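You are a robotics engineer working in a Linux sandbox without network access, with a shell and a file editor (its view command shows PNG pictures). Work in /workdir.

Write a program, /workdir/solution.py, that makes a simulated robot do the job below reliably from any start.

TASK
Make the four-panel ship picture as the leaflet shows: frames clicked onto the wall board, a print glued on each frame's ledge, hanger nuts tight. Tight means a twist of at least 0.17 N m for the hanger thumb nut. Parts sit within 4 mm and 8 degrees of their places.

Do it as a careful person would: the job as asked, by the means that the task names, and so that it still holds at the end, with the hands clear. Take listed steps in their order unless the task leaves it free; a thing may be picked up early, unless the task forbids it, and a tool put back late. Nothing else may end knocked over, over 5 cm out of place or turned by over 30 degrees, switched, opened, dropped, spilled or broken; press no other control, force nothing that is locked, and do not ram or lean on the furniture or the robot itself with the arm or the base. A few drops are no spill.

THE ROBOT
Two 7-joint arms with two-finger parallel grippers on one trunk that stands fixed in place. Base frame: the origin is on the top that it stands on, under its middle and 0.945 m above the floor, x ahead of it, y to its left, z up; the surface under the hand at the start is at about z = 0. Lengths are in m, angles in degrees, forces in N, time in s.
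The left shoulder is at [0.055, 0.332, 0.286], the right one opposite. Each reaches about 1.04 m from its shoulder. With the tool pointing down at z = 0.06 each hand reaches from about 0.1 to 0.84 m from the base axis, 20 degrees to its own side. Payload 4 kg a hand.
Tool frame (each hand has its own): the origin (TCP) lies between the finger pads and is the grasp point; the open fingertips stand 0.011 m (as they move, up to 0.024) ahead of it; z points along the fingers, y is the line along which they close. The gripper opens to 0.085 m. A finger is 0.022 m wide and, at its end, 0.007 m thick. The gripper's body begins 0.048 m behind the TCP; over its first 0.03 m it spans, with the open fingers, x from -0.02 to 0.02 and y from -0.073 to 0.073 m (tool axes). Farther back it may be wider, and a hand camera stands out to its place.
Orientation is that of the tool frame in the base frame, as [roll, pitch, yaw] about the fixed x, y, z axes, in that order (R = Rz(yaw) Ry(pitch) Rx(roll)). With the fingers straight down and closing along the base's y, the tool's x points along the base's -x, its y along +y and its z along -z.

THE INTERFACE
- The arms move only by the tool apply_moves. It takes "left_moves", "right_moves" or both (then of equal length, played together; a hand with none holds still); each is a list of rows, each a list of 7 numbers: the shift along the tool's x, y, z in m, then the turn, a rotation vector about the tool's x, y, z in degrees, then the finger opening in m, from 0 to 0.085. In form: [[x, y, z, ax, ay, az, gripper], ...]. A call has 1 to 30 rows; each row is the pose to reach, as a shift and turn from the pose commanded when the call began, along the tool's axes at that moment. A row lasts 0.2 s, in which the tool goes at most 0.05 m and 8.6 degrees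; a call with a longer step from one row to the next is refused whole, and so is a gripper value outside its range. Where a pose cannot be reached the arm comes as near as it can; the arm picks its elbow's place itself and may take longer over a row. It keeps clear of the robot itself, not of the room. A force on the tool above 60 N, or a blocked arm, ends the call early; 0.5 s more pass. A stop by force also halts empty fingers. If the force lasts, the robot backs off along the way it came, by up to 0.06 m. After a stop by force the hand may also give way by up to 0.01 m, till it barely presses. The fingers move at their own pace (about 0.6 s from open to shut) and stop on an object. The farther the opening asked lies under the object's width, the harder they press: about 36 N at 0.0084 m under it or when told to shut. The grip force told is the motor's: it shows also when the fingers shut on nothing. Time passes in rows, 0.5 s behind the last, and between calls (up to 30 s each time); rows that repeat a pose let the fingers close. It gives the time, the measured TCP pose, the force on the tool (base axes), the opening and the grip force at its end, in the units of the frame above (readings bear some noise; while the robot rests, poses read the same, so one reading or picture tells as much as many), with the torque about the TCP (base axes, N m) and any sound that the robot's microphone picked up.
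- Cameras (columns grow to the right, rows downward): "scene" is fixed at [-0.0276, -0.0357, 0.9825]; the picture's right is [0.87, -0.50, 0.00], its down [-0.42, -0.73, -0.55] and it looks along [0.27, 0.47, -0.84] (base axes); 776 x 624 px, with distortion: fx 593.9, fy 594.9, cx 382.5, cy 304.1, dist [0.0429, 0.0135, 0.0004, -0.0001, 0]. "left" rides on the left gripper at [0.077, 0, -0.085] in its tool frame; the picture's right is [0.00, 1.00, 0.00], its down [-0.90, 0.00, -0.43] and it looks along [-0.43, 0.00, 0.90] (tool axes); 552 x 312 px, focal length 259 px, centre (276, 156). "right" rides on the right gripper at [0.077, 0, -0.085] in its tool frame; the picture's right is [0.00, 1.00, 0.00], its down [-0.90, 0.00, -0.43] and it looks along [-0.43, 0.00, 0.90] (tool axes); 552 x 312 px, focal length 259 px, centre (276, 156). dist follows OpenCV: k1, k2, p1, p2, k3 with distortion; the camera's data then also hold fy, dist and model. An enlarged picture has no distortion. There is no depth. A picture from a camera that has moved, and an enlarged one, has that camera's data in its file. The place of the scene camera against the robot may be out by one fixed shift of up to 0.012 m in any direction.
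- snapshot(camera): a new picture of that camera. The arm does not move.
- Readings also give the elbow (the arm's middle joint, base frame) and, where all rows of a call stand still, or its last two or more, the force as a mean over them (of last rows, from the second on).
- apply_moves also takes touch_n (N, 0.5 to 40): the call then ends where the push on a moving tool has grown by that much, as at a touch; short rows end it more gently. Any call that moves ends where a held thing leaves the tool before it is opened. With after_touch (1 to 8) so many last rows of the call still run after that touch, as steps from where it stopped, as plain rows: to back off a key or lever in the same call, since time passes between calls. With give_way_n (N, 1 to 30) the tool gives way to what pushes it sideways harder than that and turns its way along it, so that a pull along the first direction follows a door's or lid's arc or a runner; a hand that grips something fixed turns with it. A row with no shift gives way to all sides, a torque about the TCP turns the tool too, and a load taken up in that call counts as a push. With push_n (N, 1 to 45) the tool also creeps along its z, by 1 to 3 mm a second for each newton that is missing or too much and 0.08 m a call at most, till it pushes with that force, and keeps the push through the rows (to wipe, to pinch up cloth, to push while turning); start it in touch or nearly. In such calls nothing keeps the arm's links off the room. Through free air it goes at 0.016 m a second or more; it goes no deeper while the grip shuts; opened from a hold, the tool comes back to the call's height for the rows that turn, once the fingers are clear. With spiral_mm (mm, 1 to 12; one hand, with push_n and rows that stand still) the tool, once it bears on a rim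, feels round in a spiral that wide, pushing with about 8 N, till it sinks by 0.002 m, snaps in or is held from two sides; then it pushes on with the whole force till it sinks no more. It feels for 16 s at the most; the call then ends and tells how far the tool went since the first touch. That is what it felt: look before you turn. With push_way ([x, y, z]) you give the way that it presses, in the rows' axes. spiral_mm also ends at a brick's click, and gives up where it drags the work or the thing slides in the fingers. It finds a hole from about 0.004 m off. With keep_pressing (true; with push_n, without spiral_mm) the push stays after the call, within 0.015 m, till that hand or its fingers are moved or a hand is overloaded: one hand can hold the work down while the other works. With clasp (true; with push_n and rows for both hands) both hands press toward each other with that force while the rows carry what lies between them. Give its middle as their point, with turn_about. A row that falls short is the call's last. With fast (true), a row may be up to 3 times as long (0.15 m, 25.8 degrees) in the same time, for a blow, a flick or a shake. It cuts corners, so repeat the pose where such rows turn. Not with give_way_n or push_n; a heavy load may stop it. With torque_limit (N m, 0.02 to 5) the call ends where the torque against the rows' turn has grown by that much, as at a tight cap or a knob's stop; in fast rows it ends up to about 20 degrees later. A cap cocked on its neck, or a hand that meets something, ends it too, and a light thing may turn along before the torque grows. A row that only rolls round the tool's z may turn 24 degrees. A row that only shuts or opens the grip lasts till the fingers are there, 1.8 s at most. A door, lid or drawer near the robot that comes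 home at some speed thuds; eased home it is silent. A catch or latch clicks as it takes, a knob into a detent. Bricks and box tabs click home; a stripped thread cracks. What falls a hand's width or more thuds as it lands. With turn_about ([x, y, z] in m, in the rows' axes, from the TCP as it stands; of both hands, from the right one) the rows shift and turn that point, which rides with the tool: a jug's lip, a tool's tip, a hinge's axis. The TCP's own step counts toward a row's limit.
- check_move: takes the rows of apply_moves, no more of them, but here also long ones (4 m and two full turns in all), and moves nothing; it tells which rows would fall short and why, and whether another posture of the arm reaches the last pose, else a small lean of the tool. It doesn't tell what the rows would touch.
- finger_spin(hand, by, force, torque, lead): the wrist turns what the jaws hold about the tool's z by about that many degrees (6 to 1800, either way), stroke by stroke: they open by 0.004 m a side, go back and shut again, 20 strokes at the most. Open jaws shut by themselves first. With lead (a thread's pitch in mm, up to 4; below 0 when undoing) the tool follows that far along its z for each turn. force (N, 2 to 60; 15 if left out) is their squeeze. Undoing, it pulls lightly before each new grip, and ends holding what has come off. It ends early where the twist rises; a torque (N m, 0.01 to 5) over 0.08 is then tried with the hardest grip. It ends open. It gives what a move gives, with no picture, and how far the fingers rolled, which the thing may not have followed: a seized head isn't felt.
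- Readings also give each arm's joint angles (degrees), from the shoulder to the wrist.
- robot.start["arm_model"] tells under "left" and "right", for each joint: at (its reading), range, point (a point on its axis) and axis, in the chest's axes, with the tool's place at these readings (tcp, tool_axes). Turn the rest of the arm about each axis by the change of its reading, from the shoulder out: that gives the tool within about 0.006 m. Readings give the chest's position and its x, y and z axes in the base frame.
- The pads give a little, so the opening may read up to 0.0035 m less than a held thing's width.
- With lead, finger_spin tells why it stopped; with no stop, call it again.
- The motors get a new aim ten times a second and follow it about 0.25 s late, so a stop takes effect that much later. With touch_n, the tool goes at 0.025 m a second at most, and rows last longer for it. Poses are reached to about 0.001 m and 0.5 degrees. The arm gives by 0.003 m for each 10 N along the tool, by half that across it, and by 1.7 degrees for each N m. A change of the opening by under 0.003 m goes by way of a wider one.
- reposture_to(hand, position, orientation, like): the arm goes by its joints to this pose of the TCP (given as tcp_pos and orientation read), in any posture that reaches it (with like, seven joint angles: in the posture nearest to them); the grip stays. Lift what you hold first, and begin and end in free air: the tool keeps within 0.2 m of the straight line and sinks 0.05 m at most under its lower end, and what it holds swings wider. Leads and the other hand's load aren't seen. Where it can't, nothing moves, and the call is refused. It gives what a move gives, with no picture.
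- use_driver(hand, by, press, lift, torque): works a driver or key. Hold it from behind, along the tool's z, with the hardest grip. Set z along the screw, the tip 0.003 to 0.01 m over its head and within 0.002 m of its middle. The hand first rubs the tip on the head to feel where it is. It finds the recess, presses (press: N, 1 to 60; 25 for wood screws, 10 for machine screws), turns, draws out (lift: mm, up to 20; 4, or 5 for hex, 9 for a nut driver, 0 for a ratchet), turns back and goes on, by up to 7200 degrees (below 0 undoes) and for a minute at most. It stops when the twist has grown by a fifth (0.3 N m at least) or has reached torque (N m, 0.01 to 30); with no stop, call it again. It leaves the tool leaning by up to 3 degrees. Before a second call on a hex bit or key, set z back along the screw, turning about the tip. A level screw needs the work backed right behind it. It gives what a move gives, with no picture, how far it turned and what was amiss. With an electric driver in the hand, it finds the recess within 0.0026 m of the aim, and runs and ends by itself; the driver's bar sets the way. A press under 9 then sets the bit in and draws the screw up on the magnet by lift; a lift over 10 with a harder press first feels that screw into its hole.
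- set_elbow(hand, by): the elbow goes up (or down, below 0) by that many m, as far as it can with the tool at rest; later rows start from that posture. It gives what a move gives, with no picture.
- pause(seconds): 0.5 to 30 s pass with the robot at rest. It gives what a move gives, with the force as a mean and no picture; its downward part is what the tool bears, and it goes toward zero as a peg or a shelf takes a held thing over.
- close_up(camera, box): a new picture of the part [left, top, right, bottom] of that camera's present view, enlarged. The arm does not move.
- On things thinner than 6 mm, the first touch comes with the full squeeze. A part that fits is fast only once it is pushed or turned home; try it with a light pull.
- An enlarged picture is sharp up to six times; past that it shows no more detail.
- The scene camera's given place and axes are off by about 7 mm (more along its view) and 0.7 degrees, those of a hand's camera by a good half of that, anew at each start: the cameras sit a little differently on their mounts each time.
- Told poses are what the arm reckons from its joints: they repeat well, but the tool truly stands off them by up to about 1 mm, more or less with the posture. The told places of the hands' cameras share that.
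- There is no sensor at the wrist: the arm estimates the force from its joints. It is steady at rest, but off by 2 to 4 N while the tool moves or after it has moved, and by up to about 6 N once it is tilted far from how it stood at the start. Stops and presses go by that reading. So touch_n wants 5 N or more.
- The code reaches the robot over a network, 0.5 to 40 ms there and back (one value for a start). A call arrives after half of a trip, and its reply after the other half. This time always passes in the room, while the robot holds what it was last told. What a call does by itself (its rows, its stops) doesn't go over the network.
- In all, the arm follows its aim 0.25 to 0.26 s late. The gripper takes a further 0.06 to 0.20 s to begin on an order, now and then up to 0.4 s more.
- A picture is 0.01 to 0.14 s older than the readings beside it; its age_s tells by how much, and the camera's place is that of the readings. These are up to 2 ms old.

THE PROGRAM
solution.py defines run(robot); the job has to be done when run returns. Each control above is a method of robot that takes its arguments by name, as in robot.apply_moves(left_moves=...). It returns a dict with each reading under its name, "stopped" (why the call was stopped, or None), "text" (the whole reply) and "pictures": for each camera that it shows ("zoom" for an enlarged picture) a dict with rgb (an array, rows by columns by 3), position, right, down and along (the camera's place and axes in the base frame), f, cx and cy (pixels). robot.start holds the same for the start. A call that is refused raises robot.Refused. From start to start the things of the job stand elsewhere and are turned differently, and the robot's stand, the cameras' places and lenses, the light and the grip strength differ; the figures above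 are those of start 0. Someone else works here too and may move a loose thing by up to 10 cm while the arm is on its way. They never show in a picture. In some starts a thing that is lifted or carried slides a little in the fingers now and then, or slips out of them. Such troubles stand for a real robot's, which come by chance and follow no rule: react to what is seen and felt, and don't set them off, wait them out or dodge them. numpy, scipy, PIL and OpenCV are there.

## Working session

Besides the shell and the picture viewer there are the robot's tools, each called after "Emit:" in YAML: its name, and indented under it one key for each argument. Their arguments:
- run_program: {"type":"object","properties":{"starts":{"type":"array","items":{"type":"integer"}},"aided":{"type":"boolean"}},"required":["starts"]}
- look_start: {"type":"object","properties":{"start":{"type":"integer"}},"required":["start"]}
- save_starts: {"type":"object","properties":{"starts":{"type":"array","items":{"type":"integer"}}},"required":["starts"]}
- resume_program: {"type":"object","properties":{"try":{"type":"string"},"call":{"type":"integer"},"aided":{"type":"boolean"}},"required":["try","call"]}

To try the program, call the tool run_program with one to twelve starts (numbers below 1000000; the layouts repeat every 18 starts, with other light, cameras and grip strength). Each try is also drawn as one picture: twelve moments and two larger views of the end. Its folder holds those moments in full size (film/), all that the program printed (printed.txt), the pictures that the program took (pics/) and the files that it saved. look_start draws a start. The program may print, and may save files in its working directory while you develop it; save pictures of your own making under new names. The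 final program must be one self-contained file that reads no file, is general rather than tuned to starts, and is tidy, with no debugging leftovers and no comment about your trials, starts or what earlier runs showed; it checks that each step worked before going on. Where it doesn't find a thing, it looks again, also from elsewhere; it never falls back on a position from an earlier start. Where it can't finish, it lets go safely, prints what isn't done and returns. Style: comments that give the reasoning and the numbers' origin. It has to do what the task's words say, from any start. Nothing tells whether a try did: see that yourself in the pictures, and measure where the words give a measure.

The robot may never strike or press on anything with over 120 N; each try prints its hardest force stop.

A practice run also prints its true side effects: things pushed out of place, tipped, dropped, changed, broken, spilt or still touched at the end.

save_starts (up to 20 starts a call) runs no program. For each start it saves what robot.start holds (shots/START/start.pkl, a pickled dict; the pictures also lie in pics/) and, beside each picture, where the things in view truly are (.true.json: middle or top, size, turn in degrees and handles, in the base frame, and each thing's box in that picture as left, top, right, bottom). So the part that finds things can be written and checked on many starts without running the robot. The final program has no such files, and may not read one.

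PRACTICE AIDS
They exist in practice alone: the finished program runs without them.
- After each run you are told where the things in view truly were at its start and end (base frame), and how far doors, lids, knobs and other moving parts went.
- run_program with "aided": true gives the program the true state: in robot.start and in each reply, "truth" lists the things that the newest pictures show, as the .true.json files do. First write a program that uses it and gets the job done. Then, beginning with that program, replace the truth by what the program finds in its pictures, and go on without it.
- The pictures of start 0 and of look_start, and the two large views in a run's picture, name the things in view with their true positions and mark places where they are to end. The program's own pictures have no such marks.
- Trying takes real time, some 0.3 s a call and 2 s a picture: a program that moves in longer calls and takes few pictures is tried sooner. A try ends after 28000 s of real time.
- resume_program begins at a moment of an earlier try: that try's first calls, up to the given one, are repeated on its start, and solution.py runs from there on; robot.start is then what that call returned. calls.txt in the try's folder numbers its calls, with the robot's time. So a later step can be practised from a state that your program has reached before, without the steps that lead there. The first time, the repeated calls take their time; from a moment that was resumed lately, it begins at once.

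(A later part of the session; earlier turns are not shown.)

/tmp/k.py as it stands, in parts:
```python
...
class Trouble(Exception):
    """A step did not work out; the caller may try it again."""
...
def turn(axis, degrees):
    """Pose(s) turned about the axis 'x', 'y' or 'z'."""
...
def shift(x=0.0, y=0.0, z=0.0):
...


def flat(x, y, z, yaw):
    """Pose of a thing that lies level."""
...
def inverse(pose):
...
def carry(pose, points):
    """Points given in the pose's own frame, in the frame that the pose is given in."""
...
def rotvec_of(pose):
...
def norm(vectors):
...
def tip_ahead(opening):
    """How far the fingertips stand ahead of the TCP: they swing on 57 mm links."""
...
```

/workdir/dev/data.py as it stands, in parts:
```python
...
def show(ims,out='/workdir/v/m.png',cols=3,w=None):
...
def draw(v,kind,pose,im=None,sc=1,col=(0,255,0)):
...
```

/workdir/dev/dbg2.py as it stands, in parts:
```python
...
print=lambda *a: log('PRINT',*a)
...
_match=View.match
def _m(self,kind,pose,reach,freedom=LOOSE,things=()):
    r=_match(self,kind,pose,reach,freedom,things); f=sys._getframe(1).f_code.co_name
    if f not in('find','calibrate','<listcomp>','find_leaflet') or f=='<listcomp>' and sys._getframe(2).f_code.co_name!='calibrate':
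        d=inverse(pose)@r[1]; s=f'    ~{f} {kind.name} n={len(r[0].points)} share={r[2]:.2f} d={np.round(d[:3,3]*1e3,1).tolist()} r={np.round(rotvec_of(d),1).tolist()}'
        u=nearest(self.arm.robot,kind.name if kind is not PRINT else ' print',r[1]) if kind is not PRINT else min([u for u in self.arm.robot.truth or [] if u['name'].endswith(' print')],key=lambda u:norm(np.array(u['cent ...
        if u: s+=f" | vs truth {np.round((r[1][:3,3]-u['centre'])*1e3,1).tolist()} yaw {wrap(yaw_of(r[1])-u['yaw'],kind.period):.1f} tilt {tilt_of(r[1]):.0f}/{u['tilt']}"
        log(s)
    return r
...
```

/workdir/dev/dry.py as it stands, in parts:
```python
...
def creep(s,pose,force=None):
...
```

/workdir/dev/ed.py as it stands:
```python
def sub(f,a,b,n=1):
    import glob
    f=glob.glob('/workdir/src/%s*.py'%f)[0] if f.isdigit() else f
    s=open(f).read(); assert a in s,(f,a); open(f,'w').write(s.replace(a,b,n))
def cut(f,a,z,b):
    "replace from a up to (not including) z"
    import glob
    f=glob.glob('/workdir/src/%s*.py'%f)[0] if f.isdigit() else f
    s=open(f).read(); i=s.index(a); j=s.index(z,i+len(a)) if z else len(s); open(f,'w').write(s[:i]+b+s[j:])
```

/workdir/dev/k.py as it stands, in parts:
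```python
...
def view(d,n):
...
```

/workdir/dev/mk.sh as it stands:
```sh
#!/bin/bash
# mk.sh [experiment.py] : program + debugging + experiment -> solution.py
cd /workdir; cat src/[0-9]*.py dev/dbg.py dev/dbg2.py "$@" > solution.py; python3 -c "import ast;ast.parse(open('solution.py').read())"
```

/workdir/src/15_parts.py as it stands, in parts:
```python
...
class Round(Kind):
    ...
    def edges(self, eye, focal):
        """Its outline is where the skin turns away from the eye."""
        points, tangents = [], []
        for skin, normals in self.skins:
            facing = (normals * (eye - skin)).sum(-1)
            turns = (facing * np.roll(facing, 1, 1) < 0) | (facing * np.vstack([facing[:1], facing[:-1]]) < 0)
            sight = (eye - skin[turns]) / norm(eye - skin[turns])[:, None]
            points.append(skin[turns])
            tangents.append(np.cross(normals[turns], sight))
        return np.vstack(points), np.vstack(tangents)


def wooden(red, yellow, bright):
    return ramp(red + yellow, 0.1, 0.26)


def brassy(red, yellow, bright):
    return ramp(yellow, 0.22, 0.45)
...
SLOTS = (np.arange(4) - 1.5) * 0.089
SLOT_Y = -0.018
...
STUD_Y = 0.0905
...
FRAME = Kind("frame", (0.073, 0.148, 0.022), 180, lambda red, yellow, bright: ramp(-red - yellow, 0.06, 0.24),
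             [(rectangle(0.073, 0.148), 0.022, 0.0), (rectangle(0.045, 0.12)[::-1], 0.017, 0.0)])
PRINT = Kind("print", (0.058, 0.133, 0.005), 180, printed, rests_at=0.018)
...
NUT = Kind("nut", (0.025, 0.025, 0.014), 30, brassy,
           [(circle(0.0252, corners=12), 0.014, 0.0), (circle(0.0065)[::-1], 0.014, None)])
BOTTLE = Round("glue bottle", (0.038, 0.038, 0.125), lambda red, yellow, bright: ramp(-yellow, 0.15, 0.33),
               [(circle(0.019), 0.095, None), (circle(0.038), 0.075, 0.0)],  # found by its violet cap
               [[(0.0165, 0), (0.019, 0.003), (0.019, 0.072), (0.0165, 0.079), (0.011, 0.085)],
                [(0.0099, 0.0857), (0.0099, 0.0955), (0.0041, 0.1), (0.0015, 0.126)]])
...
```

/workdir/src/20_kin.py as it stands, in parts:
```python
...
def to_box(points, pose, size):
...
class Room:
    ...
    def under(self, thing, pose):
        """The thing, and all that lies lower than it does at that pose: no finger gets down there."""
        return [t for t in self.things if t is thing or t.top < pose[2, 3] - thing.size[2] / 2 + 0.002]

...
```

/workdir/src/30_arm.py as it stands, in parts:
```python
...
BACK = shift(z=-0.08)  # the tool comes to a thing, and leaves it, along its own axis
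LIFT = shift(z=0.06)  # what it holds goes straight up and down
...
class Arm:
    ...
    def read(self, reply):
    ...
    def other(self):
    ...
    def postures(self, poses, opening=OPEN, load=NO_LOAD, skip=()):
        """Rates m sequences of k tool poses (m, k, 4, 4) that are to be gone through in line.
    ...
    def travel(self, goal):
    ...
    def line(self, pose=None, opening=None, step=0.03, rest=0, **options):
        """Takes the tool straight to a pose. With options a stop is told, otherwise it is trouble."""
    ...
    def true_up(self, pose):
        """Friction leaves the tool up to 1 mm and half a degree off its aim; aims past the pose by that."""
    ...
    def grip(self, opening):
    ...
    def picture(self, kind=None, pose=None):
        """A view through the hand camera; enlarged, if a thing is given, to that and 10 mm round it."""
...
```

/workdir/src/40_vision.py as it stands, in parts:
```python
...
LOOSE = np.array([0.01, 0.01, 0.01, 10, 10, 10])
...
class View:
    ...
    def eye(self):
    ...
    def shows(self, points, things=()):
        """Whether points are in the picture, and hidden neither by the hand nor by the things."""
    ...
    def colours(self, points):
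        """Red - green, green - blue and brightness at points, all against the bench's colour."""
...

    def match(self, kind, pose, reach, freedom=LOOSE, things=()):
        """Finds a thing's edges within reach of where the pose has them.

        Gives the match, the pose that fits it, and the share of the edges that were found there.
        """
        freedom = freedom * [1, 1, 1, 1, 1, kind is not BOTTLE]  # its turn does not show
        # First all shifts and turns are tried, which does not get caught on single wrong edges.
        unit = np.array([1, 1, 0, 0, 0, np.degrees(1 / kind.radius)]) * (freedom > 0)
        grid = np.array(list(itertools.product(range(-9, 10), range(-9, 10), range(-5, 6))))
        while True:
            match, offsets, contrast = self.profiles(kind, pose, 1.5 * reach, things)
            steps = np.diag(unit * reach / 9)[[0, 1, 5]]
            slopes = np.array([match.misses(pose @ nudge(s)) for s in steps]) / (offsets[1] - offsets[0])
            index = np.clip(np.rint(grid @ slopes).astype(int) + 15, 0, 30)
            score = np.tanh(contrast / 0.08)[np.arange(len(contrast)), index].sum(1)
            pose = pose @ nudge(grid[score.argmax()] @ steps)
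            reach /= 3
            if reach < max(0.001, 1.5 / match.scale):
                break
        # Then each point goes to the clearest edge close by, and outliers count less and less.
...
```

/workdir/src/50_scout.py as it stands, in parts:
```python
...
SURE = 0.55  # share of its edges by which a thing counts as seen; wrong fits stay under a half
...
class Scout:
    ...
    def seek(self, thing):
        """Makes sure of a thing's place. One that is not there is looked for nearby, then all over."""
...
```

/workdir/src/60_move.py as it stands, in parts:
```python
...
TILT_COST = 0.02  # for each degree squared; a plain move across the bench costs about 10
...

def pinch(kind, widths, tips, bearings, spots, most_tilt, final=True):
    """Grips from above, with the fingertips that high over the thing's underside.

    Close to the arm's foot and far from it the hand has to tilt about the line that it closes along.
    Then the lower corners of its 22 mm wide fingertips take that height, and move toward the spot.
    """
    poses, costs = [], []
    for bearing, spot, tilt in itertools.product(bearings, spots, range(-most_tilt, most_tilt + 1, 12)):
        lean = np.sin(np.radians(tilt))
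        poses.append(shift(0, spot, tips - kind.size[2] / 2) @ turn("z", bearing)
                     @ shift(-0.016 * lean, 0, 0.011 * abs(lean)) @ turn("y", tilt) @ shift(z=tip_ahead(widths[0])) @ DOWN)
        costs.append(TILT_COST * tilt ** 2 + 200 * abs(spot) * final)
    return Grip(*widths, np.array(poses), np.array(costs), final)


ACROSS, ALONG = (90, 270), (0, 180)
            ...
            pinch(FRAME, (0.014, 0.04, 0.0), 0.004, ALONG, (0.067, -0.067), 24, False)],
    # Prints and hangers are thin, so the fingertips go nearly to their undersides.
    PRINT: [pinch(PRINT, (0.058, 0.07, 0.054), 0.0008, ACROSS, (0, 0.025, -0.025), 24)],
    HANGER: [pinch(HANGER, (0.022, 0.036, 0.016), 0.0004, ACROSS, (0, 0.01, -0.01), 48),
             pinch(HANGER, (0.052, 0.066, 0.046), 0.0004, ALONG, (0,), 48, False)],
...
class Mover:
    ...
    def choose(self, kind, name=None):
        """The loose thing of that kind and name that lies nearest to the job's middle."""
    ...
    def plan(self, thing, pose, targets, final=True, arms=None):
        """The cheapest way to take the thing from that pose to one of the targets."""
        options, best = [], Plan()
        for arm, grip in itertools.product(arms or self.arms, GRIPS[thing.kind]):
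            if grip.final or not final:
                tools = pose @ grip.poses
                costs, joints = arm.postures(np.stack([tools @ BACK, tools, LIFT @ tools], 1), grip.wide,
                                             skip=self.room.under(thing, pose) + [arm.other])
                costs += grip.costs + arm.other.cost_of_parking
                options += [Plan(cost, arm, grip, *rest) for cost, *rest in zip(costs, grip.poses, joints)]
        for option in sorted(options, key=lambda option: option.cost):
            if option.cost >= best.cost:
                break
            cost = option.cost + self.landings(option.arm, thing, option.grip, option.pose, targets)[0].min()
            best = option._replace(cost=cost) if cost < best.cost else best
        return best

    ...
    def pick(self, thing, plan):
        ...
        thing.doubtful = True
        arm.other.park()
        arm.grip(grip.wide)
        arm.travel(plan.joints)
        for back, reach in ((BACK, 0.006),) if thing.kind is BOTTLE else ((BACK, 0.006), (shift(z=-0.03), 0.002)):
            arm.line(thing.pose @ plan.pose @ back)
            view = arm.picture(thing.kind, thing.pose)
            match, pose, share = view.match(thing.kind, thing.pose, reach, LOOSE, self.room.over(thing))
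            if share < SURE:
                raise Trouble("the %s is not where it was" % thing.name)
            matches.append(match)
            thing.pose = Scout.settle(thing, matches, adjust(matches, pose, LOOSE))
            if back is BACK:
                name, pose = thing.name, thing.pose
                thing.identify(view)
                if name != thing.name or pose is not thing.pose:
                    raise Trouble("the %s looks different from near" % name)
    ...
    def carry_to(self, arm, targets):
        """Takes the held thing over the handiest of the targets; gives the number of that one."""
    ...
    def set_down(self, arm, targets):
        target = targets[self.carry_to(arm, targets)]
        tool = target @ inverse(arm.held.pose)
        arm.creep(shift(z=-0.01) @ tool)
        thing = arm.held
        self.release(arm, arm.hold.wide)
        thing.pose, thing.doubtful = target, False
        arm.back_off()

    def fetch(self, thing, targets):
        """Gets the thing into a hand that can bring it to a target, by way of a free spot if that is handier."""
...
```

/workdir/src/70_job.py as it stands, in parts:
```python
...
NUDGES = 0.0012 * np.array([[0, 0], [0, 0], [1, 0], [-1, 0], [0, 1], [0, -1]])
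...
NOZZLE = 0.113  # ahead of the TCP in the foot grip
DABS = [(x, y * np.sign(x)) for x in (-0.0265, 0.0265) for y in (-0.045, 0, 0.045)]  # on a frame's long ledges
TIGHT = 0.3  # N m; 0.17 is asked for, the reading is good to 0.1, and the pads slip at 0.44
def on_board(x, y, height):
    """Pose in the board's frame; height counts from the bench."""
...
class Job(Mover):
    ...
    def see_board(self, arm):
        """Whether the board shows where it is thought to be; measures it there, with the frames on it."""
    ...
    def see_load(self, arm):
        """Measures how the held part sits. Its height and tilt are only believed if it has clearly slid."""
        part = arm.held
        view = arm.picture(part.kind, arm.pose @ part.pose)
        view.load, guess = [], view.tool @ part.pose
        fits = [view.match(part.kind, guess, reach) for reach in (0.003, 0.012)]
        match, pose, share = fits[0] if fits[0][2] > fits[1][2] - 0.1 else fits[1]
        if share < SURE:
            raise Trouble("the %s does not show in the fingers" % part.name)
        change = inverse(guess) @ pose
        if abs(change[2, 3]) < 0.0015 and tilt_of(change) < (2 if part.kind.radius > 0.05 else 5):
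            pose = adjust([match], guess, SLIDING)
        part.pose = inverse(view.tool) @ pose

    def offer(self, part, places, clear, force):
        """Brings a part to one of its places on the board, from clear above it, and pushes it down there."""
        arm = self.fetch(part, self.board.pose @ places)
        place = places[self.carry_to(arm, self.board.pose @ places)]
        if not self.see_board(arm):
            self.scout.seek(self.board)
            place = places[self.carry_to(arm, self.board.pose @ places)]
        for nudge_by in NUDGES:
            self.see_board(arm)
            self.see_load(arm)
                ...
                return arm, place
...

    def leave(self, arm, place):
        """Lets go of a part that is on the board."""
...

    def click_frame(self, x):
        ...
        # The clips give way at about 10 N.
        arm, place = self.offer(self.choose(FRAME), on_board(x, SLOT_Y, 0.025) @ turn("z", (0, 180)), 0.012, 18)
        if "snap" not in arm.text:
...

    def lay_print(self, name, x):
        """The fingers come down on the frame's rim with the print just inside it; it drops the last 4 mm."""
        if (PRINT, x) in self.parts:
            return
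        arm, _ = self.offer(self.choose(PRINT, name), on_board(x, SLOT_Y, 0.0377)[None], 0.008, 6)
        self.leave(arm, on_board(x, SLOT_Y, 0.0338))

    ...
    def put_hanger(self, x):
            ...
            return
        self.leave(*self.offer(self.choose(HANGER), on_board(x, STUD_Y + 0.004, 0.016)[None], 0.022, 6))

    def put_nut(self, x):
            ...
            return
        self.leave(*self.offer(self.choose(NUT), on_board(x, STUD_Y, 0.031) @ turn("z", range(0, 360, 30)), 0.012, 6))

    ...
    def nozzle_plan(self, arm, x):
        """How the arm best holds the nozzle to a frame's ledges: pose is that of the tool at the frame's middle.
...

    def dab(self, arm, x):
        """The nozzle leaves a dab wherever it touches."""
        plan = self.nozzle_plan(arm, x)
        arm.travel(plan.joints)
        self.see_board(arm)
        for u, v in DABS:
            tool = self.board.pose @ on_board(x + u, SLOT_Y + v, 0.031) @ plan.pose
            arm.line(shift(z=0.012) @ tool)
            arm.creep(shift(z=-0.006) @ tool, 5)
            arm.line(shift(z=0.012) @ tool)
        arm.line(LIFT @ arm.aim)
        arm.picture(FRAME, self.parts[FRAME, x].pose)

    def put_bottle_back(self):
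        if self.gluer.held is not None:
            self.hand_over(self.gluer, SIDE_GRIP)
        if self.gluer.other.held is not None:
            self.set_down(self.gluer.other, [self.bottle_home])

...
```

```bash
cd /workdir; for s in 0 54 72 36 90; do echo == $s; grep -a "RESULT\|Error" runs/032_start$s/log.txt | sed 's/np.float64//g; s/RESULT//; s/print//; s/[()]//g' | cut -c1-170; done
```

```text
== 0
 rock  depth 0.0042 g 0.054 z0 37.5 gf 14.2 ok [1.4, -1.4, 0, 2.8, -0.3, 0, 2.9, -0.5, 0, 2.8, -0.4, 0, 2.9, -0.5, 1]
 rock  depth 0.0042 g 0.05 z0 38.1 gf 27.8 ok [1.7, -1.4, 1, 2.1, -1.6, 0, 1.1, -1.5, 1, 1.3, -1.2, 1, 1.5, -1.9, 1]
 rock  depth 0.0055 g 0.054 z0 36.6 gf 12.2 ok [1.3, -1.1, 0, 2.6, -0.0, 0, 2.6, -0.1, 1, 2.6, -0.1, 1, 2.6, -0.1, 1]
 rock  depth 0.008 g 0.054 z0 34.0 gf 10.4 ok [2.9, -3.8, 0, 4.1, -5.6, 0, 2.9, -0.1, 0, 1.5, -1.8, 1, 2.2, -3.1, 0]
 rock  depth 0.0042 g 0.056 z0 38.0 gf 4.9 ok [1.8, -1.6, 0, 2.5, -0.1, 0, 2.5, -0.0, 0, 2.7, -0.5, 0, 2.7, -0.4, 0]
 rock  depth 0.012 g 0.054 z0 29.9 gf 11.9 ok [0.1, 0.8, 1, 0.3, -0.5, 0, 0.0, 2.6, 0, 0.4, -0.6, 0, 0.0, 2.9, 0]
 rock  depth 0.0042 g 0.054 z0 37.8 gf 12.1 ok [1.5, -1.7, 0, 2.8, -0.5, 0, 2.7, -0.3, 0, 2.8, -0.4, 0, 2.6, -0.0, 0]
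 rock  depth 0.0042 g 0.05 z0 38.5 gf 28.2 ok [2.4, -1.2, 1, 3.0, 0.0, 0, 3.1, -0.5, 0, 3.0, -0.1, 1, 3.1, -0.3, 0]
 rock  depth 0.0055 g 0.054 z0 36.6 gf 11.6 ok [1.4, -1.2, 1, 0.3, 0.2, 1, 0.5, 0.0, 1, 0.7, 1.2, 1, 3.0, -0.0, 1]
 rock  depth 0.008 g 0.054 z0 34.4 gf 10.0 ok [1.8, -1.4, 1, 1.8, -2.5, 0, 2.8, -3.1, 0, 3.8, -1.4, 1, 2.2, -3.3, 1]
 rock  depth 0.0042 g 0.056 z0 37.6 gf 5.6 ok [1.7, -1.0, 0, 2.9, -0.3, 1, 2.9, -0.3, 0, 3.1, -0.6, 1, 3.0, -0.3, 0]
 rock  depth 0.012 g 0.054 z0 29.8 gf 12.1 ok [0.1, 0.6, 1, 1.0, -1.3, 0, 0.5, -1.1, 0, 0.3, 0.0, 1, 0.4, -0.2, 0]
== 54
 rock  depth 0.0042 g 0.054 z0 37.6 gf 21.7 ok [-0.9, -0.0, 0, -1.5, -0.5, 0, -1.4, -0.5, 1, -1.4, -0.6, 1, -1.4, -0.5, 0]
 rock  depth 0.0042 g 0.05 z0 38.3 gf 43.3 ok [-1.2, -0.1, 0, -1.6, -0.5, 0, -1.6, -0.5, 0, -1.6, -0.5, 0, -1.7, -0.5, 0]
 rock  depth 0.0055 g 0.054 z0 36.9 gf 21.0 ok [-1.0, -0.1, 1, -1.4, -0.6, 0, -1.4, -0.6, 0, -1.4, -0.5, 0, -1.4, -0.5, 0]
 rock  depth 0.008 g 0.054 z0 33.6 gf 16.9 ok [-0.9, -0.0, 0, -1.3, -0.5, 0, -1.3, -0.4, 0, -1.3, -0.5, 1, -1.3, -0.5, 0]
 rock  depth 0.0042 g 0.056 z0 37.9 gf 6.8 ok [-1.2, -0.1, 1, -1.6, -0.6, 0, -1.6, -0.5, 1, -1.6, -0.5, 0, -1.6, -0.5, 0]
 rock  depth 0.012 g 0.054 z0 30.4 gf 16.2 ok [-0.8, -0.1, 1, -1.5, -0.5, 0, -1.4, -0.5, 0, -1.5, -0.5, 0, -1.5, -0.5, 0]
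 rock  depth 0.0042 g 0.054 z0 37.9 gf 20.7 ok [-1.2, -0.1, 1, -1.6, -0.5, 0, -1.6, -0.5, 0, -1.6, -0.5, 0, -1.6, -0.5, 0]
 rock  depth 0.0042 g 0.05 z0 38.3 gf 42.6 ok [-1.2, -0.1, 0, -1.5, -0.5, 1, -1.5, -0.5, 0, -1.5, -0.6, 0, -1.5, -0.5, 0]
 rock  depth 0.0055 g 0.054 z0 36.7 gf 21.0 ok [-1.1, -0.1, 0, -1.4, -0.5, 0, -1.4, -0.5, 0, -1.4, -0.5, 0, -1.4, -0.5, 0]
 rock  depth 0.008 g 0.054 z0 34.0 gf 16.8 ok [-1.0, -0.0, 1, -1.5, -0.5, 1, -1.5, -0.5, 0, -1.5, -0.5, 1, -1.5, -0.4, 0]
 rock  depth 0.0042 g 0.056 z0 37.9 gf 7.0 ok [-1.2, -0.1, 0, -1.5, -0.4, 0, -1.6, -0.4, 0, -1.5, -0.4, 0, -1.6, -0.4, 0]
 rock  depth 0.012 g 0.054 z0 30.6 gf 19.6 ok [-0.8, -0.1, 1, -1.1, -0.5, 0, -1.1, -0.4, 0, -1.0, -0.4, 0, -1.1, -0.4, 0]
== 72
 rock  depth 0.0042 g 0.054 z0 37.8 gf 18.4 ok [-0.8, -0.2, 1, 0.8, -0.3, 1, 0.9, -0.5, 1, 1.2, 0.3, 1, -0.2, -0.3, 1]
 rock  depth 0.0042 g 0.05 z0 38.3 gf 38.4 ok [-0.3, 0.4, 0, 0.9, 0.0, 0, 0.6, -0.3, 0, 0.3, -0.5, 1, 0.8, -0.5, 0]
 rock  depth 0.0055 g 0.054 z0 36.4 gf 18.8 ok [-0.4, -0.1, 1, 0.9, -0.3, 0, 0.1, -0.8, 1, 0.6, -0.1, 1, 0.6, 0.1, 1]
 rock  depth 0.008 g 0.054 z0 34.2 gf 14.5 ok [-1.2, 1.5, 1, -3.5, 3.1, 1, -3.3, 3.2, 0, -3.3, 3.4, 1, -3.6, 2.9, 1]
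 rock  depth 0.0042 g 0.056 z0 38.1 gf 6.5 ok [0.1, -0.4, 1, -1.0, 0.6, 0, -2.2, 1.5, 1, -3.3, 1.9, 0, -0.1, -0.2, 1]
 rock  depth 0.012 g 0.054 z0 30.2 gf 14.3 ok [-3.0, 3.0, 0, -2.9, 2.7, 0, 1.5, -1.6, 0, 1.0, -0.6, 1, 0.8, -0.7, 0]
 rock  depth 0.0042 g 0.054 z0 37.6 gf 18.6 ok [-0.2, -0.4, 0, 0.4, -0.1, 0, 0.3, -0.6, 1, -0.0, -0.9, 1, 0.8, -0.4, 1]
 rock  depth 0.0042 g 0.05 z0 37.5 gf 37.1 ok [-0.5, -0.7, 0, 0.6, -0.5, 0, 0.2, -0.3, 0, 0.4, 0.1, 0, 0.2, -0.3, 0]
 rock  depth 0.0055 g 0.054 z0 36.5 gf 18.5 ok [0.1, 0.0, 1, 0.6, -1.1, 0, -0.1, 0.2, 1, 0.5, -1.0, 0, 0.6, -0.4, 0]
 rock  depth 0.008 g 0.054 z0 34.5 gf 14.6 ok [-1.1, 1.3, 1, -0.2, -0.3, 0, 1.0, 0.1, 1, 0.2, -0.0, 1, 0.4, -1.3, 0]
 rock  depth 0.0042 g 0.056 z0 37.8 gf 6.1 ok [-0.7, 0.2, 0, 0.8, 0.2, 0, -3.2, 2.6, 0, 0.6, -0.7, 0, -2.4, 1.5, 1]
 rock  depth 0.012 g 0.054 z0 30.3 gf 14.4 ok [0.4, 0.3, 1, 1.0, -0.8, 1, 0.3, -0.8, 0, 0.4, -1.2, 1, 0.5, -1.4, 0]
== 36
 rock  depth 0.0042 g 0.054 z0 37.6 gf 15.6 ok [2.0, -0.3, 1, 1.7, -0.5, 1, 1.6, -0.4, 1, 1.6, -0.4, 1, 1.6, -0.4, 1]
 rock  depth 0.0042 g 0.05 z0 37.9 gf 38.5 LOST [1.6, -0.6, 1, 1.5, -0.5, 1]
 rock  depth 0.0055 g 0.054 z0 36.6 gf 15.1 LOST [1.3, -0.6, 0, 1.4, -0.4, 0, 1.4, -0.4, 1, -1.2, -0.4, -2]
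 stern  depth 0.008 g 0.054 z0 35.1 gf 15.1 ok [1.6, -0.3, 1, 1.4, -0.4, 1, 1.4, -0.4, 0, 1.4, -0.4, 0, 1.4, -0.4, 0]
 stern  depth 0.0042 g 0.056 z0 37.9 gf 6.0 ok [1.3, -0.6, 1, 1.2, -0.5, 1, 1.2, -0.5, 1, 1.2, -0.6, 1, 1.2, -0.5, 0]
 stern  depth 0.012 g 0.054 z0 30.7 gf 13.4 ok [1.2, -0.0, 0, 0.9, -0.5, 0, 0.2, -0.1, -6, 0.1, -0.7, -6, -0.5, 0.1, -6]
 stern  depth 0.0042 g 0.054 z0 38.0 gf 15.8 LOST [1.4, -0.5, 1, 1.3, -0.4, 0, 1.3, -0.4, 0, 1.2, -0.4, 0]
 stern  depth 0.0042 g 0.05 z0 37.9 gf 38.8 ok [0.8, -0.5, 0, 0.9, -0.5, 0, 0.9, -0.5, 0, 0.9, -0.5, 0, 0.9, -0.5, 0]
 stern  depth 0.0055 g 0.054 z0 37.1 gf 15.9 LOST [1.1, -0.5, 1, 1.0, -0.4, 0, 1.0, -0.4, 0]
 stern  depth 0.008 g 0.054 z0 36.7 gf 15.6 LOST [2.0, -0.3, 1, 1.9, -0.5, 1, 1.9, -0.5, 1]
 stern  depth 0.0042 g 0.056 z0 38.2 gf 14.9 ok [1.3, -0.1, 0, 1.0, -0.6, 0, 1.1, -0.7, 0, 1.0, -0.6, 1, 1.0, -0.6, 0]
 stern  depth 0.012 g 0.054 z0 30.7 gf 15.5 LOST [1.3, -0.3, 1]
== 90
 rock  depth 0.0042 g 0.054 z0 37.7 gf 11.1 ok [-1.3, 1.9, 1, -1.8, 1.2, 0, -2.3, 0.8, 1, -2.1, 0.9, 1, -2.3, 0.8, 0]
 rock  depth 0.0042 g 0.05 z0 37.9 gf 22.6 LOST [-3.0, 0.3, 0, -3.1, -0.0, 0, -3.5, -0.4, 0, -3.5, -0.4, 0]
 stern  depth 0.0055 g 0.054 z0 36.5 gf 11.0 LOST [-1.6, 2.3, 1, -0.8, 1.4, 0]
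 bow  depth 0.008 g 0.054 z0 34.2 gf 11.1 LOST [-0.4, 0.7, 1, -2.2, 0.5, 0, -1.9, 1.3, 1, -1.9, 0.9, 1]
 bow  depth 0.0042 g 0.056 z0 38.2 gf 4.5 LOST [-1.2, 2.2, 1, -1.2, 1.8, 0, 0.1, -0.2, 0, -0.4, 0.5, 0]
 wave  depth 0.012 g 0.054 z0 29.9 gf 8.3 ok [0.6, 0.3, 0, -0.9, 0.2, 0, -0.7, -0.1, 0, -0.8, -0.2, 0, 0.9, -1.9, 0]
 wave  depth 0.0042 g 0.054 z0 37.3 gf 11.7 ok [-0.2, -0.1, 0, -1.6, 1.8, 0, -1.5, 1.9, 0, -1.6, 1.8, 0, -1.8, 1.6, 0]
 wave  depth 0.0042 g 0.05 z0 37.6 gf 22.4 LOST [-1.0, 2.3, 0, -0.3, -0.2, -31]
 wave  depth 0.0055 g 0.054 z0 36.3 gf 11.2 ok [-0.3, 1.8, 1, -0.5, 0.4, 0, -0.2, -0.3, 0, -2.4, 1.3, 0, -1.3, 1.1, 0]
 wave  depth 0.008 g 0.054 z0 33.8 gf 11.2 LOST [1.2, -0.4, 0, 1.1, -0.1, 0, 0.4, 1.0, -1, 1.2, -0.7, -1]
 wave  depth 0.0042 g 0.056 z0 37.7 gf 4.5 LOST [-0.1, 1.4, 0, -0.2, 0.4, 0]
```

```bash
cd /workdir; cat > dev/t_b.py <<'E'
import sys; sys.argv=['','030']
exec(open('/workdir/dev/k.py').read().split("if __name__")[0])
ims=[]
for n in (137,157,159,179,181,201,203,223):
    v=view(d,n); g=v.tool@inverse(shift(z=-.0505)@turn('z',0))
    m,p,s=v.match(BOTTLE,g,.004,np.array([.01,0,.01,0,10,0])); H=inverse(v.tool)@p
    print(n,len(m.points),round(s,2),np.round(carry(H,[0,0,.0625])*1e3,1),np.round(rotvec_of(H),1))
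    if n in(137,159,203,223): ims.append(draw(v,BOTTLE,p,sc=700/552))
show(ims,cols=2)
E
python3 dev/t_b.py; python3 -c "import cv2;print(cv2.__version__)"; sed -n 60,95p src/20_kin.py
```

```text
137 170 0.58 [  0.6   0.  113.1] [-0.  -1.3 -0. ]
157 159 0.46 [  0.2  -0.  114. ] [ 0.  -1.2 -0. ]
159 171 0.6 [  0.4  -0.  113.2] [ 0.  -1.3 -0. ]
179 157 0.45 [  0.6   0.  113.1] [-0.  -0.1  0. ]
181 168 0.55 [ -1.4   0.  113.1] [-0.  -2.4  0. ]
201 156 0.38 [ -0.3   0.  113.3] [0.  0.1 0. ]
203 171 0.49 [  2.4  -0.  114.2] [-0.   0.3 -0. ]
223 157 0.36 [ -2.7  -0.  114.2] [-0.   0.2  0. ]
4.12.0
        last = np.degrees(np.broadcast_arrays(
            np.arctan2(flip * w[..., 1, 2], flip * w[..., 0, 2]),
            flip * np.arccos(np.clip(w[..., 2, 2], -1, 1)),
            np.arctan2(flip * w[..., 2, 1], -flip * w[..., 2, 0])))
        return wrap(np.stack(np.broadcast_arrays(*first, *last), -1) * self.signs)

    def slack(self, joints):
        """Degrees to the nearest stop; a nearly stretched elbow or wrist counts as one."""
        room = np.minimum(joints - self.limits[:, 0], self.limits[:, 1] - joints).min(-1)
        stretched = np.minimum(joints[..., 3] - 15, np.abs(joints[..., 5]) - 8)
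        return np.nan_to_num(np.minimum(room, stretched), nan=-1.0)


# The arm is covered with balls, rows of (x, y, z, radius). Six each lie along upper arm and
# forearm; those of wrist, gripper body and cameras are in the tool frame.
LINK_RADII = [0.052, 0.046, 0.046, 0.048, 0.055, 0.068, 0.055, 0.044, 0.042, 0.042, 0.05, 0.056]
HAND_BALLS = np.array([
    [0, 0, -0.26, 0.044], [0, 0, -0.21, 0.042], [0, 0, -0.16, 0.042], [0, 0, -0.12, 0.043],
    [0, 0, -0.085, 0.039], [0.052, 0.026, -0.155, 0.026], [0.052, -0.026, -0.155, 0.026],
    [0.05, 0, -0.11, 0.02], [0.083, 0, -0.096, 0.024]])
BODY_BALLS = len(LINK_RADII) + len(HAND_BALLS)  # all further ones are fingers or what they hold
NO_LOAD = np.empty((0, 4))


def hand_balls(opening, load=NO_LOAD):
    half, tip = opening / 2, tip_ahead(opening)
    finger = [[0, 0.03 + 0.55 * half, -0.055, 0.022], [0, half + 0.012, tip - 0.048, 0.017],
              [0, half + 0.004, tip - 0.024, 0.011]]
    finger += [[x, half + 0.0035, tip - 0.004, 0.004] for x in (-0.007, 0, 0.007)]
    return np.vstack([HAND_BALLS, finger, np.multiply(finger, [1, -1, 1, 1]), load])


def box_balls(pose, size):
    """Balls that roughly fill a box."""
    radius = max(min(size) / 2, 0.008)
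    rows = [np.linspace(-1, 1, int(s / 0.04) + 2) * (s - radius) / 2 if s > 2.1 * radius else [0] for s in size]
```

View /workdir/v/m.png

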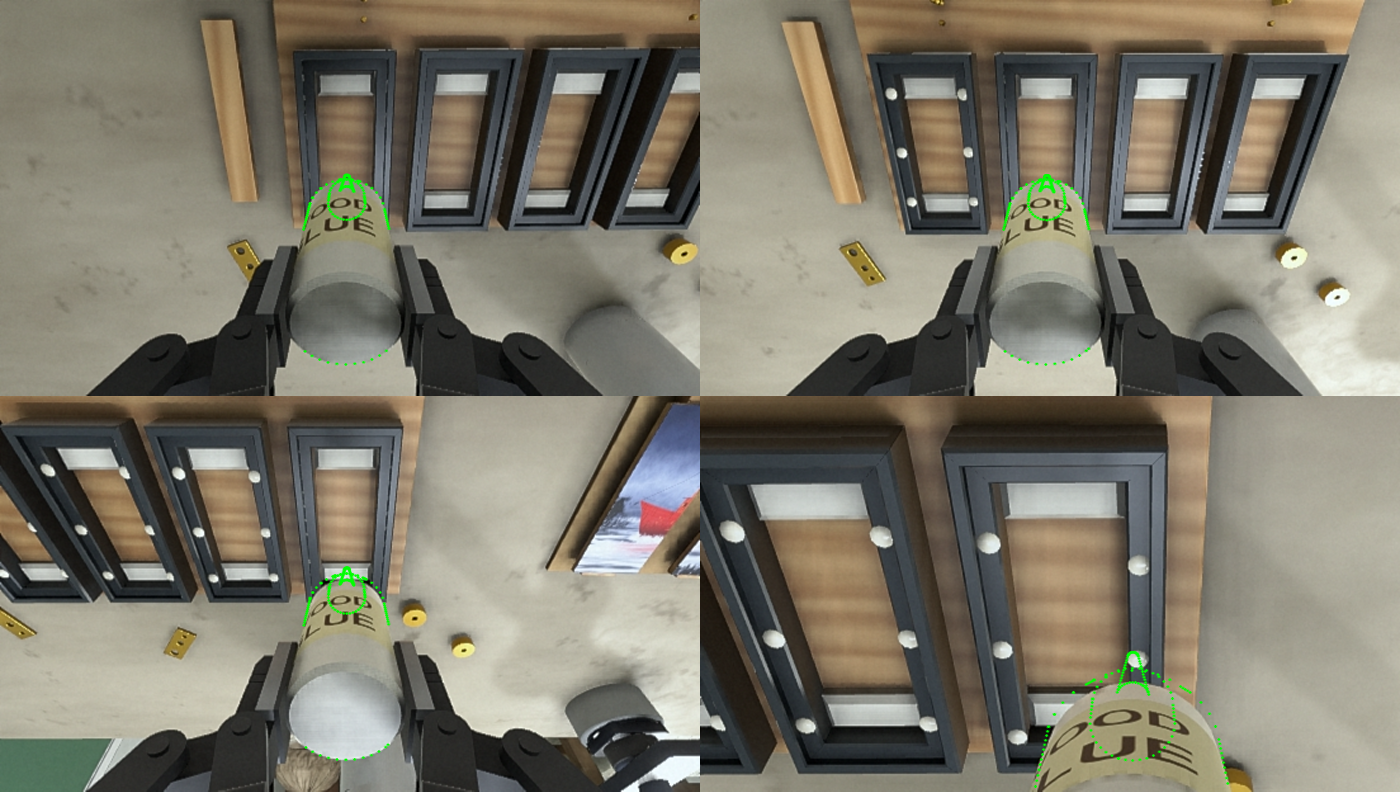

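```bash
cd /workdir; python3 - <<'E'
exec(open('dev/ed.py').read())
# self-occlusion of the bottle
cut('15','''            sight = (eye - skin[turns])''','''def wooden''','''            points.append(skin[turns])
            tangents.append(np.cross(normals[turns], eye - skin[turns]))
        points, tangents = np.vstack(points), np.vstack(tangents)
        sight = points + np.arange(0.005, 0.1, 0.005)[:, None, None] * (eye - points) / norm(eye - points)[:, None]
        inside = (norm(sight[..., :2]) < self.size[0] / 2 - 0.002) & (np.abs(sight[..., 2] + 0.023) < 0.037)
        seen = ~inside.any(0)  # the body hides what lies behind it
        return points[seen], tangents[seen] / norm(tangents[seen])[:, None]


''')
sub('40','''    def match(self, kind, pose, reach, freedom=LOOSE, things=()):
        """Finds a thing's edges within reach of where the pose has them.
''','''    def match(self, kind, pose, reach, freedom=LOOSE, things=(), plane=np.eye(3)):
        """Finds a thing's edges within reach of where the pose has them.

        The search runs along the first two rows of plane, in the thing's frame, and about the third.''')
sub('40','''        unit = np.array([1, 1, 0, 0, 0, np.degrees(1 / kind.radius)]) * (freedom > 0)
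''','''        unit = np.c_[plane * [[1], [1], [0]], plane * [[0], [0], [np.degrees(1 / kind.radius)]]] * (freedom > 0)
''')
sub('40',"steps = np.diag(unit * reach / 9)[[0, 1, 5]]","steps = unit * reach / 9")
sub('dev/dbg2.py',"def _m(self,kind,pose,reach,freedom=LOOSE,things=()):\n    r=_match(self,kind,pose,reach,freedom,things)","def _m(self,kind,pose,reach,*a,**k):\n    r=_match(self,kind,pose,reach,*a,**k)")
cut('70','''        fits = [view.match(part.kind, guess, reach) for''','''        if share < SURE:''','''        pads = part.pose[[0, 2, 1], :3]  # it slides in the plane of the pads
        fits = [view.match(part.kind, guess, 0.003)]
        fits.append(view.match(part.kind, view.match(part.kind, guess, 0.015, plane=pads)[1], 0.003, plane=pads))
        match, pose, share = fits[0] if fits[0][2] > fits[1][2] - 0.1 else fits[1]
''')
E
cat > dev/t_b.py <<'E'
import sys; sys.argv=['','030']
exec(open('/workdir/dev/k.py').read().split("if __name__")[0])
ims=[]
for n in (137,157,159,179,181,201,203,223):
  for off in (np.eye(4),shift(0,0,-.008)@turn('y',6),shift(.004,0,.008)@turn('y',-8)):
    v=view(d,n); H0=off@inverse(shift(z=-.0505)@turn('z',90)); g=v.tool@H0; pads=H0[[0,2,1],:3]
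    m,p,s=v.match(BOTTLE,v.match(BOTTLE,g,.015,plane=pads)[1],.003,plane=pads); H=inverse(v.tool)@p
    print(n,len(m.points),round(s,2),np.round(carry(H,[0,0,.0625])*1e3,1),np.round(H[:2,2]*57,1),end=' | ')
  print()
  if n in(137,159,203,223): ims.append(draw(v,BOTTLE,p,sc=700/552))
show(ims,cols=2)
E
python3 dev/t_b.py
```

```text
137 101 0.88 [  0.6  -0.2 113.2] [-1.3 -0.1] | 137 101 0.88 [  0.6  -0.2 113.2] [-1.3 -0.1] | 137 101 0.88 [  0.6  -0.2 113.1] [-1.3 -0.1] | 
157 90 0.78 [  0.3   0.2 113.9] [-1.1  0.3] | 157 99 0.67 [  4.   -0.1 113.5] [ 2.5 -0.1] | 157 90 0.78 [  0.3   0.1 114. ] [-1.1  0.2] | 
159 95 0.74 [ -8.4  -0.8 114.3] [-9.6 -0.5] | 159 102 0.89 [  0.4  -0.1 113.2] [-1.3 -0.1] | 159 102 0.89 [  0.4  -0.1 113.2] [-1.3 -0.1] | 
179 82 0.84 [ -1.7   0.1 113.4] [-2.3  0.1] | 179 82 0.83 [ -1.7   0.1 113.4] [-2.3  0.1] | 179 82 0.83 [ -1.7   0.1 113.4] [-2.3  0.1] | 
181 97 0.79 [-12.7  -0.3 117.1] [-11.9  -0.2] | 181 142 0.6 [27.2  0.3 87.7] [27.9 -0. ] | 181 94 0.93 [ -1.5   0.2 113. ] [-2.4  0.2] | 
201 91 0.67 [ -0.7   0.4 113.9] [-0.   0.2] | 201 134 0.57 [ 15.2   0.1 108.3] [15.  -0.1] | 201 92 0.64 [ -0.3   0.5 113.7] [0.3 0.3] | 
203 121 0.76 [  0.4   0.2 118.9] [2.7 0. ] | 203 121 0.75 [  0.4   0.2 118.9] [2.7 0. ] | 203 80 0.96 [ -3.9   0.1 112.4] [-4.1  0. ] | 
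223 104 0.51 [ 1.1  0.4 94.7] [3.8 0.4] | 223 41 1.0 [-15.9   0.6 109.3] [-11.9   0.5] | 223 71 0.63 [-25.9   1.8 101.9] [-20.6   1.3] | 
```

```bash
cd /workdir; python3 - <<'E'
exec(open('dev/ed.py').read())
sub('20','''def box_balls(pose, size):''','''def fingertips(tools, *openings):
    """Corners of the fingers' ends, for one tool pose or several."""
    corners = [[x, side * (opening / 2 + y), tip_ahead(opening), 1] for opening in openings
               for x in (-0.011, 0.011) for y in (0, 0.007) for side in (1, -1)]
    return (corners @ np.swapaxes(tools, -1, -2))[..., :3]


def box_balls(pose, size):''')
sub('60',"def pinch(kind, widths, tips, bearings, spots, most_tilt, final=True):","def pinch(kind, widths, tips, bearings, spots, most_tilt, final=True, cost=0):")
sub('60',"costs.append(TILT_COST * tilt ** 2 + 200 * abs(spot) * final)","costs.append(cost + TILT_COST * tilt ** 2 + 200 * abs(spot) * final)")
sub('60','''    # Prints and hangers are thin, so the fingertips go nearly to their undersides.
    PRINT: [pinch(PRINT, (0.058, 0.07, 0.054), 0.0008, ACROSS, (0, 0.025, -0.025), 24)],
''','''    # Prints and hangers are thin: the fingertips go nearly to their undersides, or past them on the print rest.
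    PRINT: [pinch(PRINT, (0.058, 0.07, 0.054), -0.007, ACROSS, (0, 0.025, -0.025), 24),
            pinch(PRINT, (0.058, 0.07, 0.054), 0.0004, ACROSS, (0, 0.025, -0.025), 36, cost=15)],
''')
sub('60','''                tools = pose @ grip.poses
                costs, joints = arm.postures(np.stack([tools @ BACK, tools, LIFT @ tools], 1), grip.wide,
                                             skip=self.room.under(thing, pose) + [arm.other])
                costs += grip.costs + arm.other.cost_of_parking
''','''                tools, under = pose @ grip.poses, self.room.under(thing, pose)
                costs, joints = arm.postures(np.stack([tools @ BACK, tools, LIFT @ tools], 1), grip.wide,
                                             skip=under + [arm.other])
                costs += grip.costs + arm.other.cost_of_parking
                tips = fingertips(tools, grip.wide, grip.width)
                room = [tips[..., 2]] + [to_box(tips, t.pose, t.size) for t in under if t is not thing]
                costs[np.min(room, (0, 2)) < -0.0015] = np.inf
''')
sub('20','"""The thing, and all that lies lower than it does at that pose: no finger gets down there."""','"""The thing, and all that lies lower than it does at that pose."""')
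cut('70','    def offer(','    def leave(','''    def offer(self, part, places, floor, clear, force):
        """Brings a part to one of its places on the board, from clear above it, and pushes it down there.

        Floor is the height of what lies under the fingers; if they meet that first, the part stays higher.
        """
        arm = self.fetch(part, self.board.pose @ places)
        place = places[self.carry_to(arm, self.board.pose @ places)]
        if not self.see_board(arm):
            self.scout.seek(self.board)
            place = places[self.carry_to(arm, self.board.pose @ places)]
        for nudge_by in NUDGES:
            self.see_board(arm)
            self.see_load(arm)
            tool = shift(*nudge_by) @ self.board.pose @ place @ inverse(part.pose)
            tool[2, 3] += max(floor - fingertips(tool, arm.hold.width)[:, 2].min(), 0)
            arm.creep(shift(z=clear) @ tool)
            arm.true_up(shift(z=clear) @ tool)
            arm.creep(shift(z=-clear - 0.006) @ arm.aim, force)
            if abs(arm.pose[2, 3] - tool[2, 3]) < 0.0028:  # a part that is caught stands 5 mm high or more
                return arm, place
            arm.line(LIFT @ tool)
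        raise Trouble("the %s does not go home" % part.name)

''')
sub('70','''        arm, place = self.offer(self.choose(FRAME), on_board(x, SLOT_Y, 0.025) @ turn("z", (0, 180)), 0.012, 18)''','''        places = on_board(x, SLOT_Y, 0.025) @ turn("z", (0, 180))
        arm, place = self.offer(self.choose(FRAME), places, 0.014, 0.012, 18)''')
sub('70','''        """The fingers come down on the frame's rim with the print just inside it; it drops the last 4 mm."""''','''        """The fingers come down on the frame's rim; from there the print sinks to the ledge."""''')
sub('70','''        arm, _ = self.offer(self.choose(PRINT, name), on_board(x, SLOT_Y, 0.0377)[None], 0.008, 6)
        self.leave(arm, on_board(x, SLOT_Y, 0.0338))''','''        self.leave(*self.offer(self.choose(PRINT, name), on_board(x, SLOT_Y, 0.0338)[None], 0.036, 0.008, 6))''')
sub('70','on_board(x, STUD_Y + 0.004, 0.016)[None], 0.022, 6))','on_board(x, STUD_Y + 0.004, 0.016)[None], 0.014, 0.022, 6))')
sub('70','''        self.leave(*self.offer(self.choose(NUT), on_board(x, STUD_Y, 0.031) @ turn("z", range(0, 360, 30)), 0.012, 6))''','''        places = on_board(x, STUD_Y, 0.031) @ turn("z", range(0, 360, 30))
        self.leave(*self.offer(self.choose(NUT), places, 0.018, 0.012, 6))''')
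cut('70','    def dab(','    def put_bottle_back','''    def dab(self, arm, x):
        """The nozzle leaves a dab wherever it touches; each touch also tells how far it stands out."""
        plan = self.nozzle_plan(arm, x)
        arm.travel(plan.joints)
        self.see_board(arm)
        tools, out = [self.board.pose @ on_board(x + u, SLOT_Y + v, 0.031) @ plan.pose for u, v in DABS], 0.012
        for tool in sorted(tools, key=lambda tool: -tool[:3, 3] @ tool[:3, 0]):  # ends with the camera over them
            arm.line(tool @ shift(z=-out - 0.018))
            if not arm.creep(tool @ shift(z=max(0.009 - out, 0.005) + 0.01 * (out == 0.012)), 5):
                raise Trouble("the nozzle missed the ledge")
            out = (inverse(arm.pose) @ tool)[2, 3]
            arm.line(tool @ shift(z=-out - 0.018))
        arm.line(LIFT @ arm.aim)
        frame = self.board.pose @ on_board(x, SLOT_Y, 0.025)
        if arm.picture(FRAME, frame).dabs(frame) < 2:
            raise Trouble("no glue shows on the ledge")

''')
s=open('src/40_vision.py').read()
s+='''
    def dabs(self, pose):
        """How many white dabs show on the long ledges of the frame that lies there."""
        x, y = np.meshgrid((-0.0265, 0.0265), np.arange(-0.066, 0.066, 0.001))
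        points = carry(pose, np.dstack([x, y, np.full(x.shape, 0.008)]))
        bright = self.colours(points)[2]
        white = (bright - ndimage.grey_opening(bright, (16, 1)) > 0.25) & self.shows(points)
        return ndimage.label(ndimage.binary_opening(white, np.ones((4, 1))), [[0, 1, 0]] * 3)[1]
'''
open('src/40_vision.py','w').write(s)
E
cat > dev/t_b.py <<'E'
import sys; sys.argv=['','030']
exec(open('/workdir/dev/k.py').read().split("if __name__")[0])
B=flat(.319,.503,.007,-90)
for n in (137,157,159,179,181,201,203,223):
    v=view(d,n); v.load=[(v.tool@shift(z=.0505),BOTTLE.size+.006)]
    print(n,[v.dabs(B@on_board(x,SLOT_Y,.025)) for x in SLOTS])
E
python3 dev/t_b.py
```

```text
137 [0, 0, 0, 0]
157 [2, 0, 0, 0]
159 [6, 0, 0, 0]
179 [6, 2, 0, 0]
181 [6, 6, 0, 0]
201 [1, 6, 2, 0]
203 [3, 6, 6, 0]
223 [0, 1, 6, 3]
```

```bash
cd /workdir; python3 - <<'E'
exec(open('dev/ed.py').read())
cut('70','''        tools, out = [self.board''','    def put_bottle_back','''        tools = [self.board.pose @ on_board(x + u, SLOT_Y + v, 0.031) @ plan.pose for u, v in DABS]
        tools.sort(key=lambda tool: -tool[:3, 3] @ tool[:3, 0])  # toward the camera's side first
        out = 0.0
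        for tool in tools:
            arm.line(tool @ shift(z=-0.018 - out))
            if not arm.creep(tool @ shift(z=0.012), 5):
                raise Trouble("the nozzle missed the ledge")
            out = max((inverse(arm.pose) @ tool)[2, 3], 0)
            arm.line(tool @ shift(z=-0.018 - out))
        arm.line(LIFT @ (tools[-1] + tools[-2]) / 2)
        frame = self.board.pose @ on_board(x, SLOT_Y, 0.025)
        if arm.picture(FRAME, frame).dabs(frame) < 2:  # the bottle hides the others
            raise Trouble("no glue shows on the ledge")

''')
sub('70',"DABS = [(x, y * np.sign(x)) for x in (-0.0265, 0.0265) for y in (-0.045, 0, 0.045)]  # on a frame's long ledges","DABS = list(itertools.product((-0.0265, 0.0265), (-0.045, 0, 0.045)))  # on a frame's long ledges")
sub('60',"arm.creep(shift(z=-0.01) @ tool)","arm.creep(shift(z=-0.02) @ tool)")
E
dev/mk.sh; export OMP_NUM_THREADS=1; timeout 500 python3 dev/dry.py "range(0,18,3)" "[0]" 2>&1 | tail -12 | cut -c1-250
```

```text
    ~~~^^^^^^^
  File "/workdir/src/70_job.py", line 141, in click_frame
    arm, place = self.offer(self.choose(FRAME), places, 0.014, 0.012, 18)
                 ~~~~~~~~~~^^^^^^^^^^^^^^^^^^^^^^^^^^^^^^^^^^^^^^^^^^^^^^
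  File "/workdir/src/70_job.py", line 116, in offer
    self.see_load(arm)
    ~~~~~~~~~~~~~^^^^^
  File "/workdir/src/70_job.py", line 95, in see_load
    fits.append(view.match(part.kind, view.match(part.kind, guess, 0.015, plane=pads)[1], 0.003, plane=pads))
                                      ~~~~~~~~~~^^^^^^^^^^^^^^^^^^^^^^^^^^^^^^^^^^^^^
TypeError: V.match() got an unexpected keyword argument 'plane'
```

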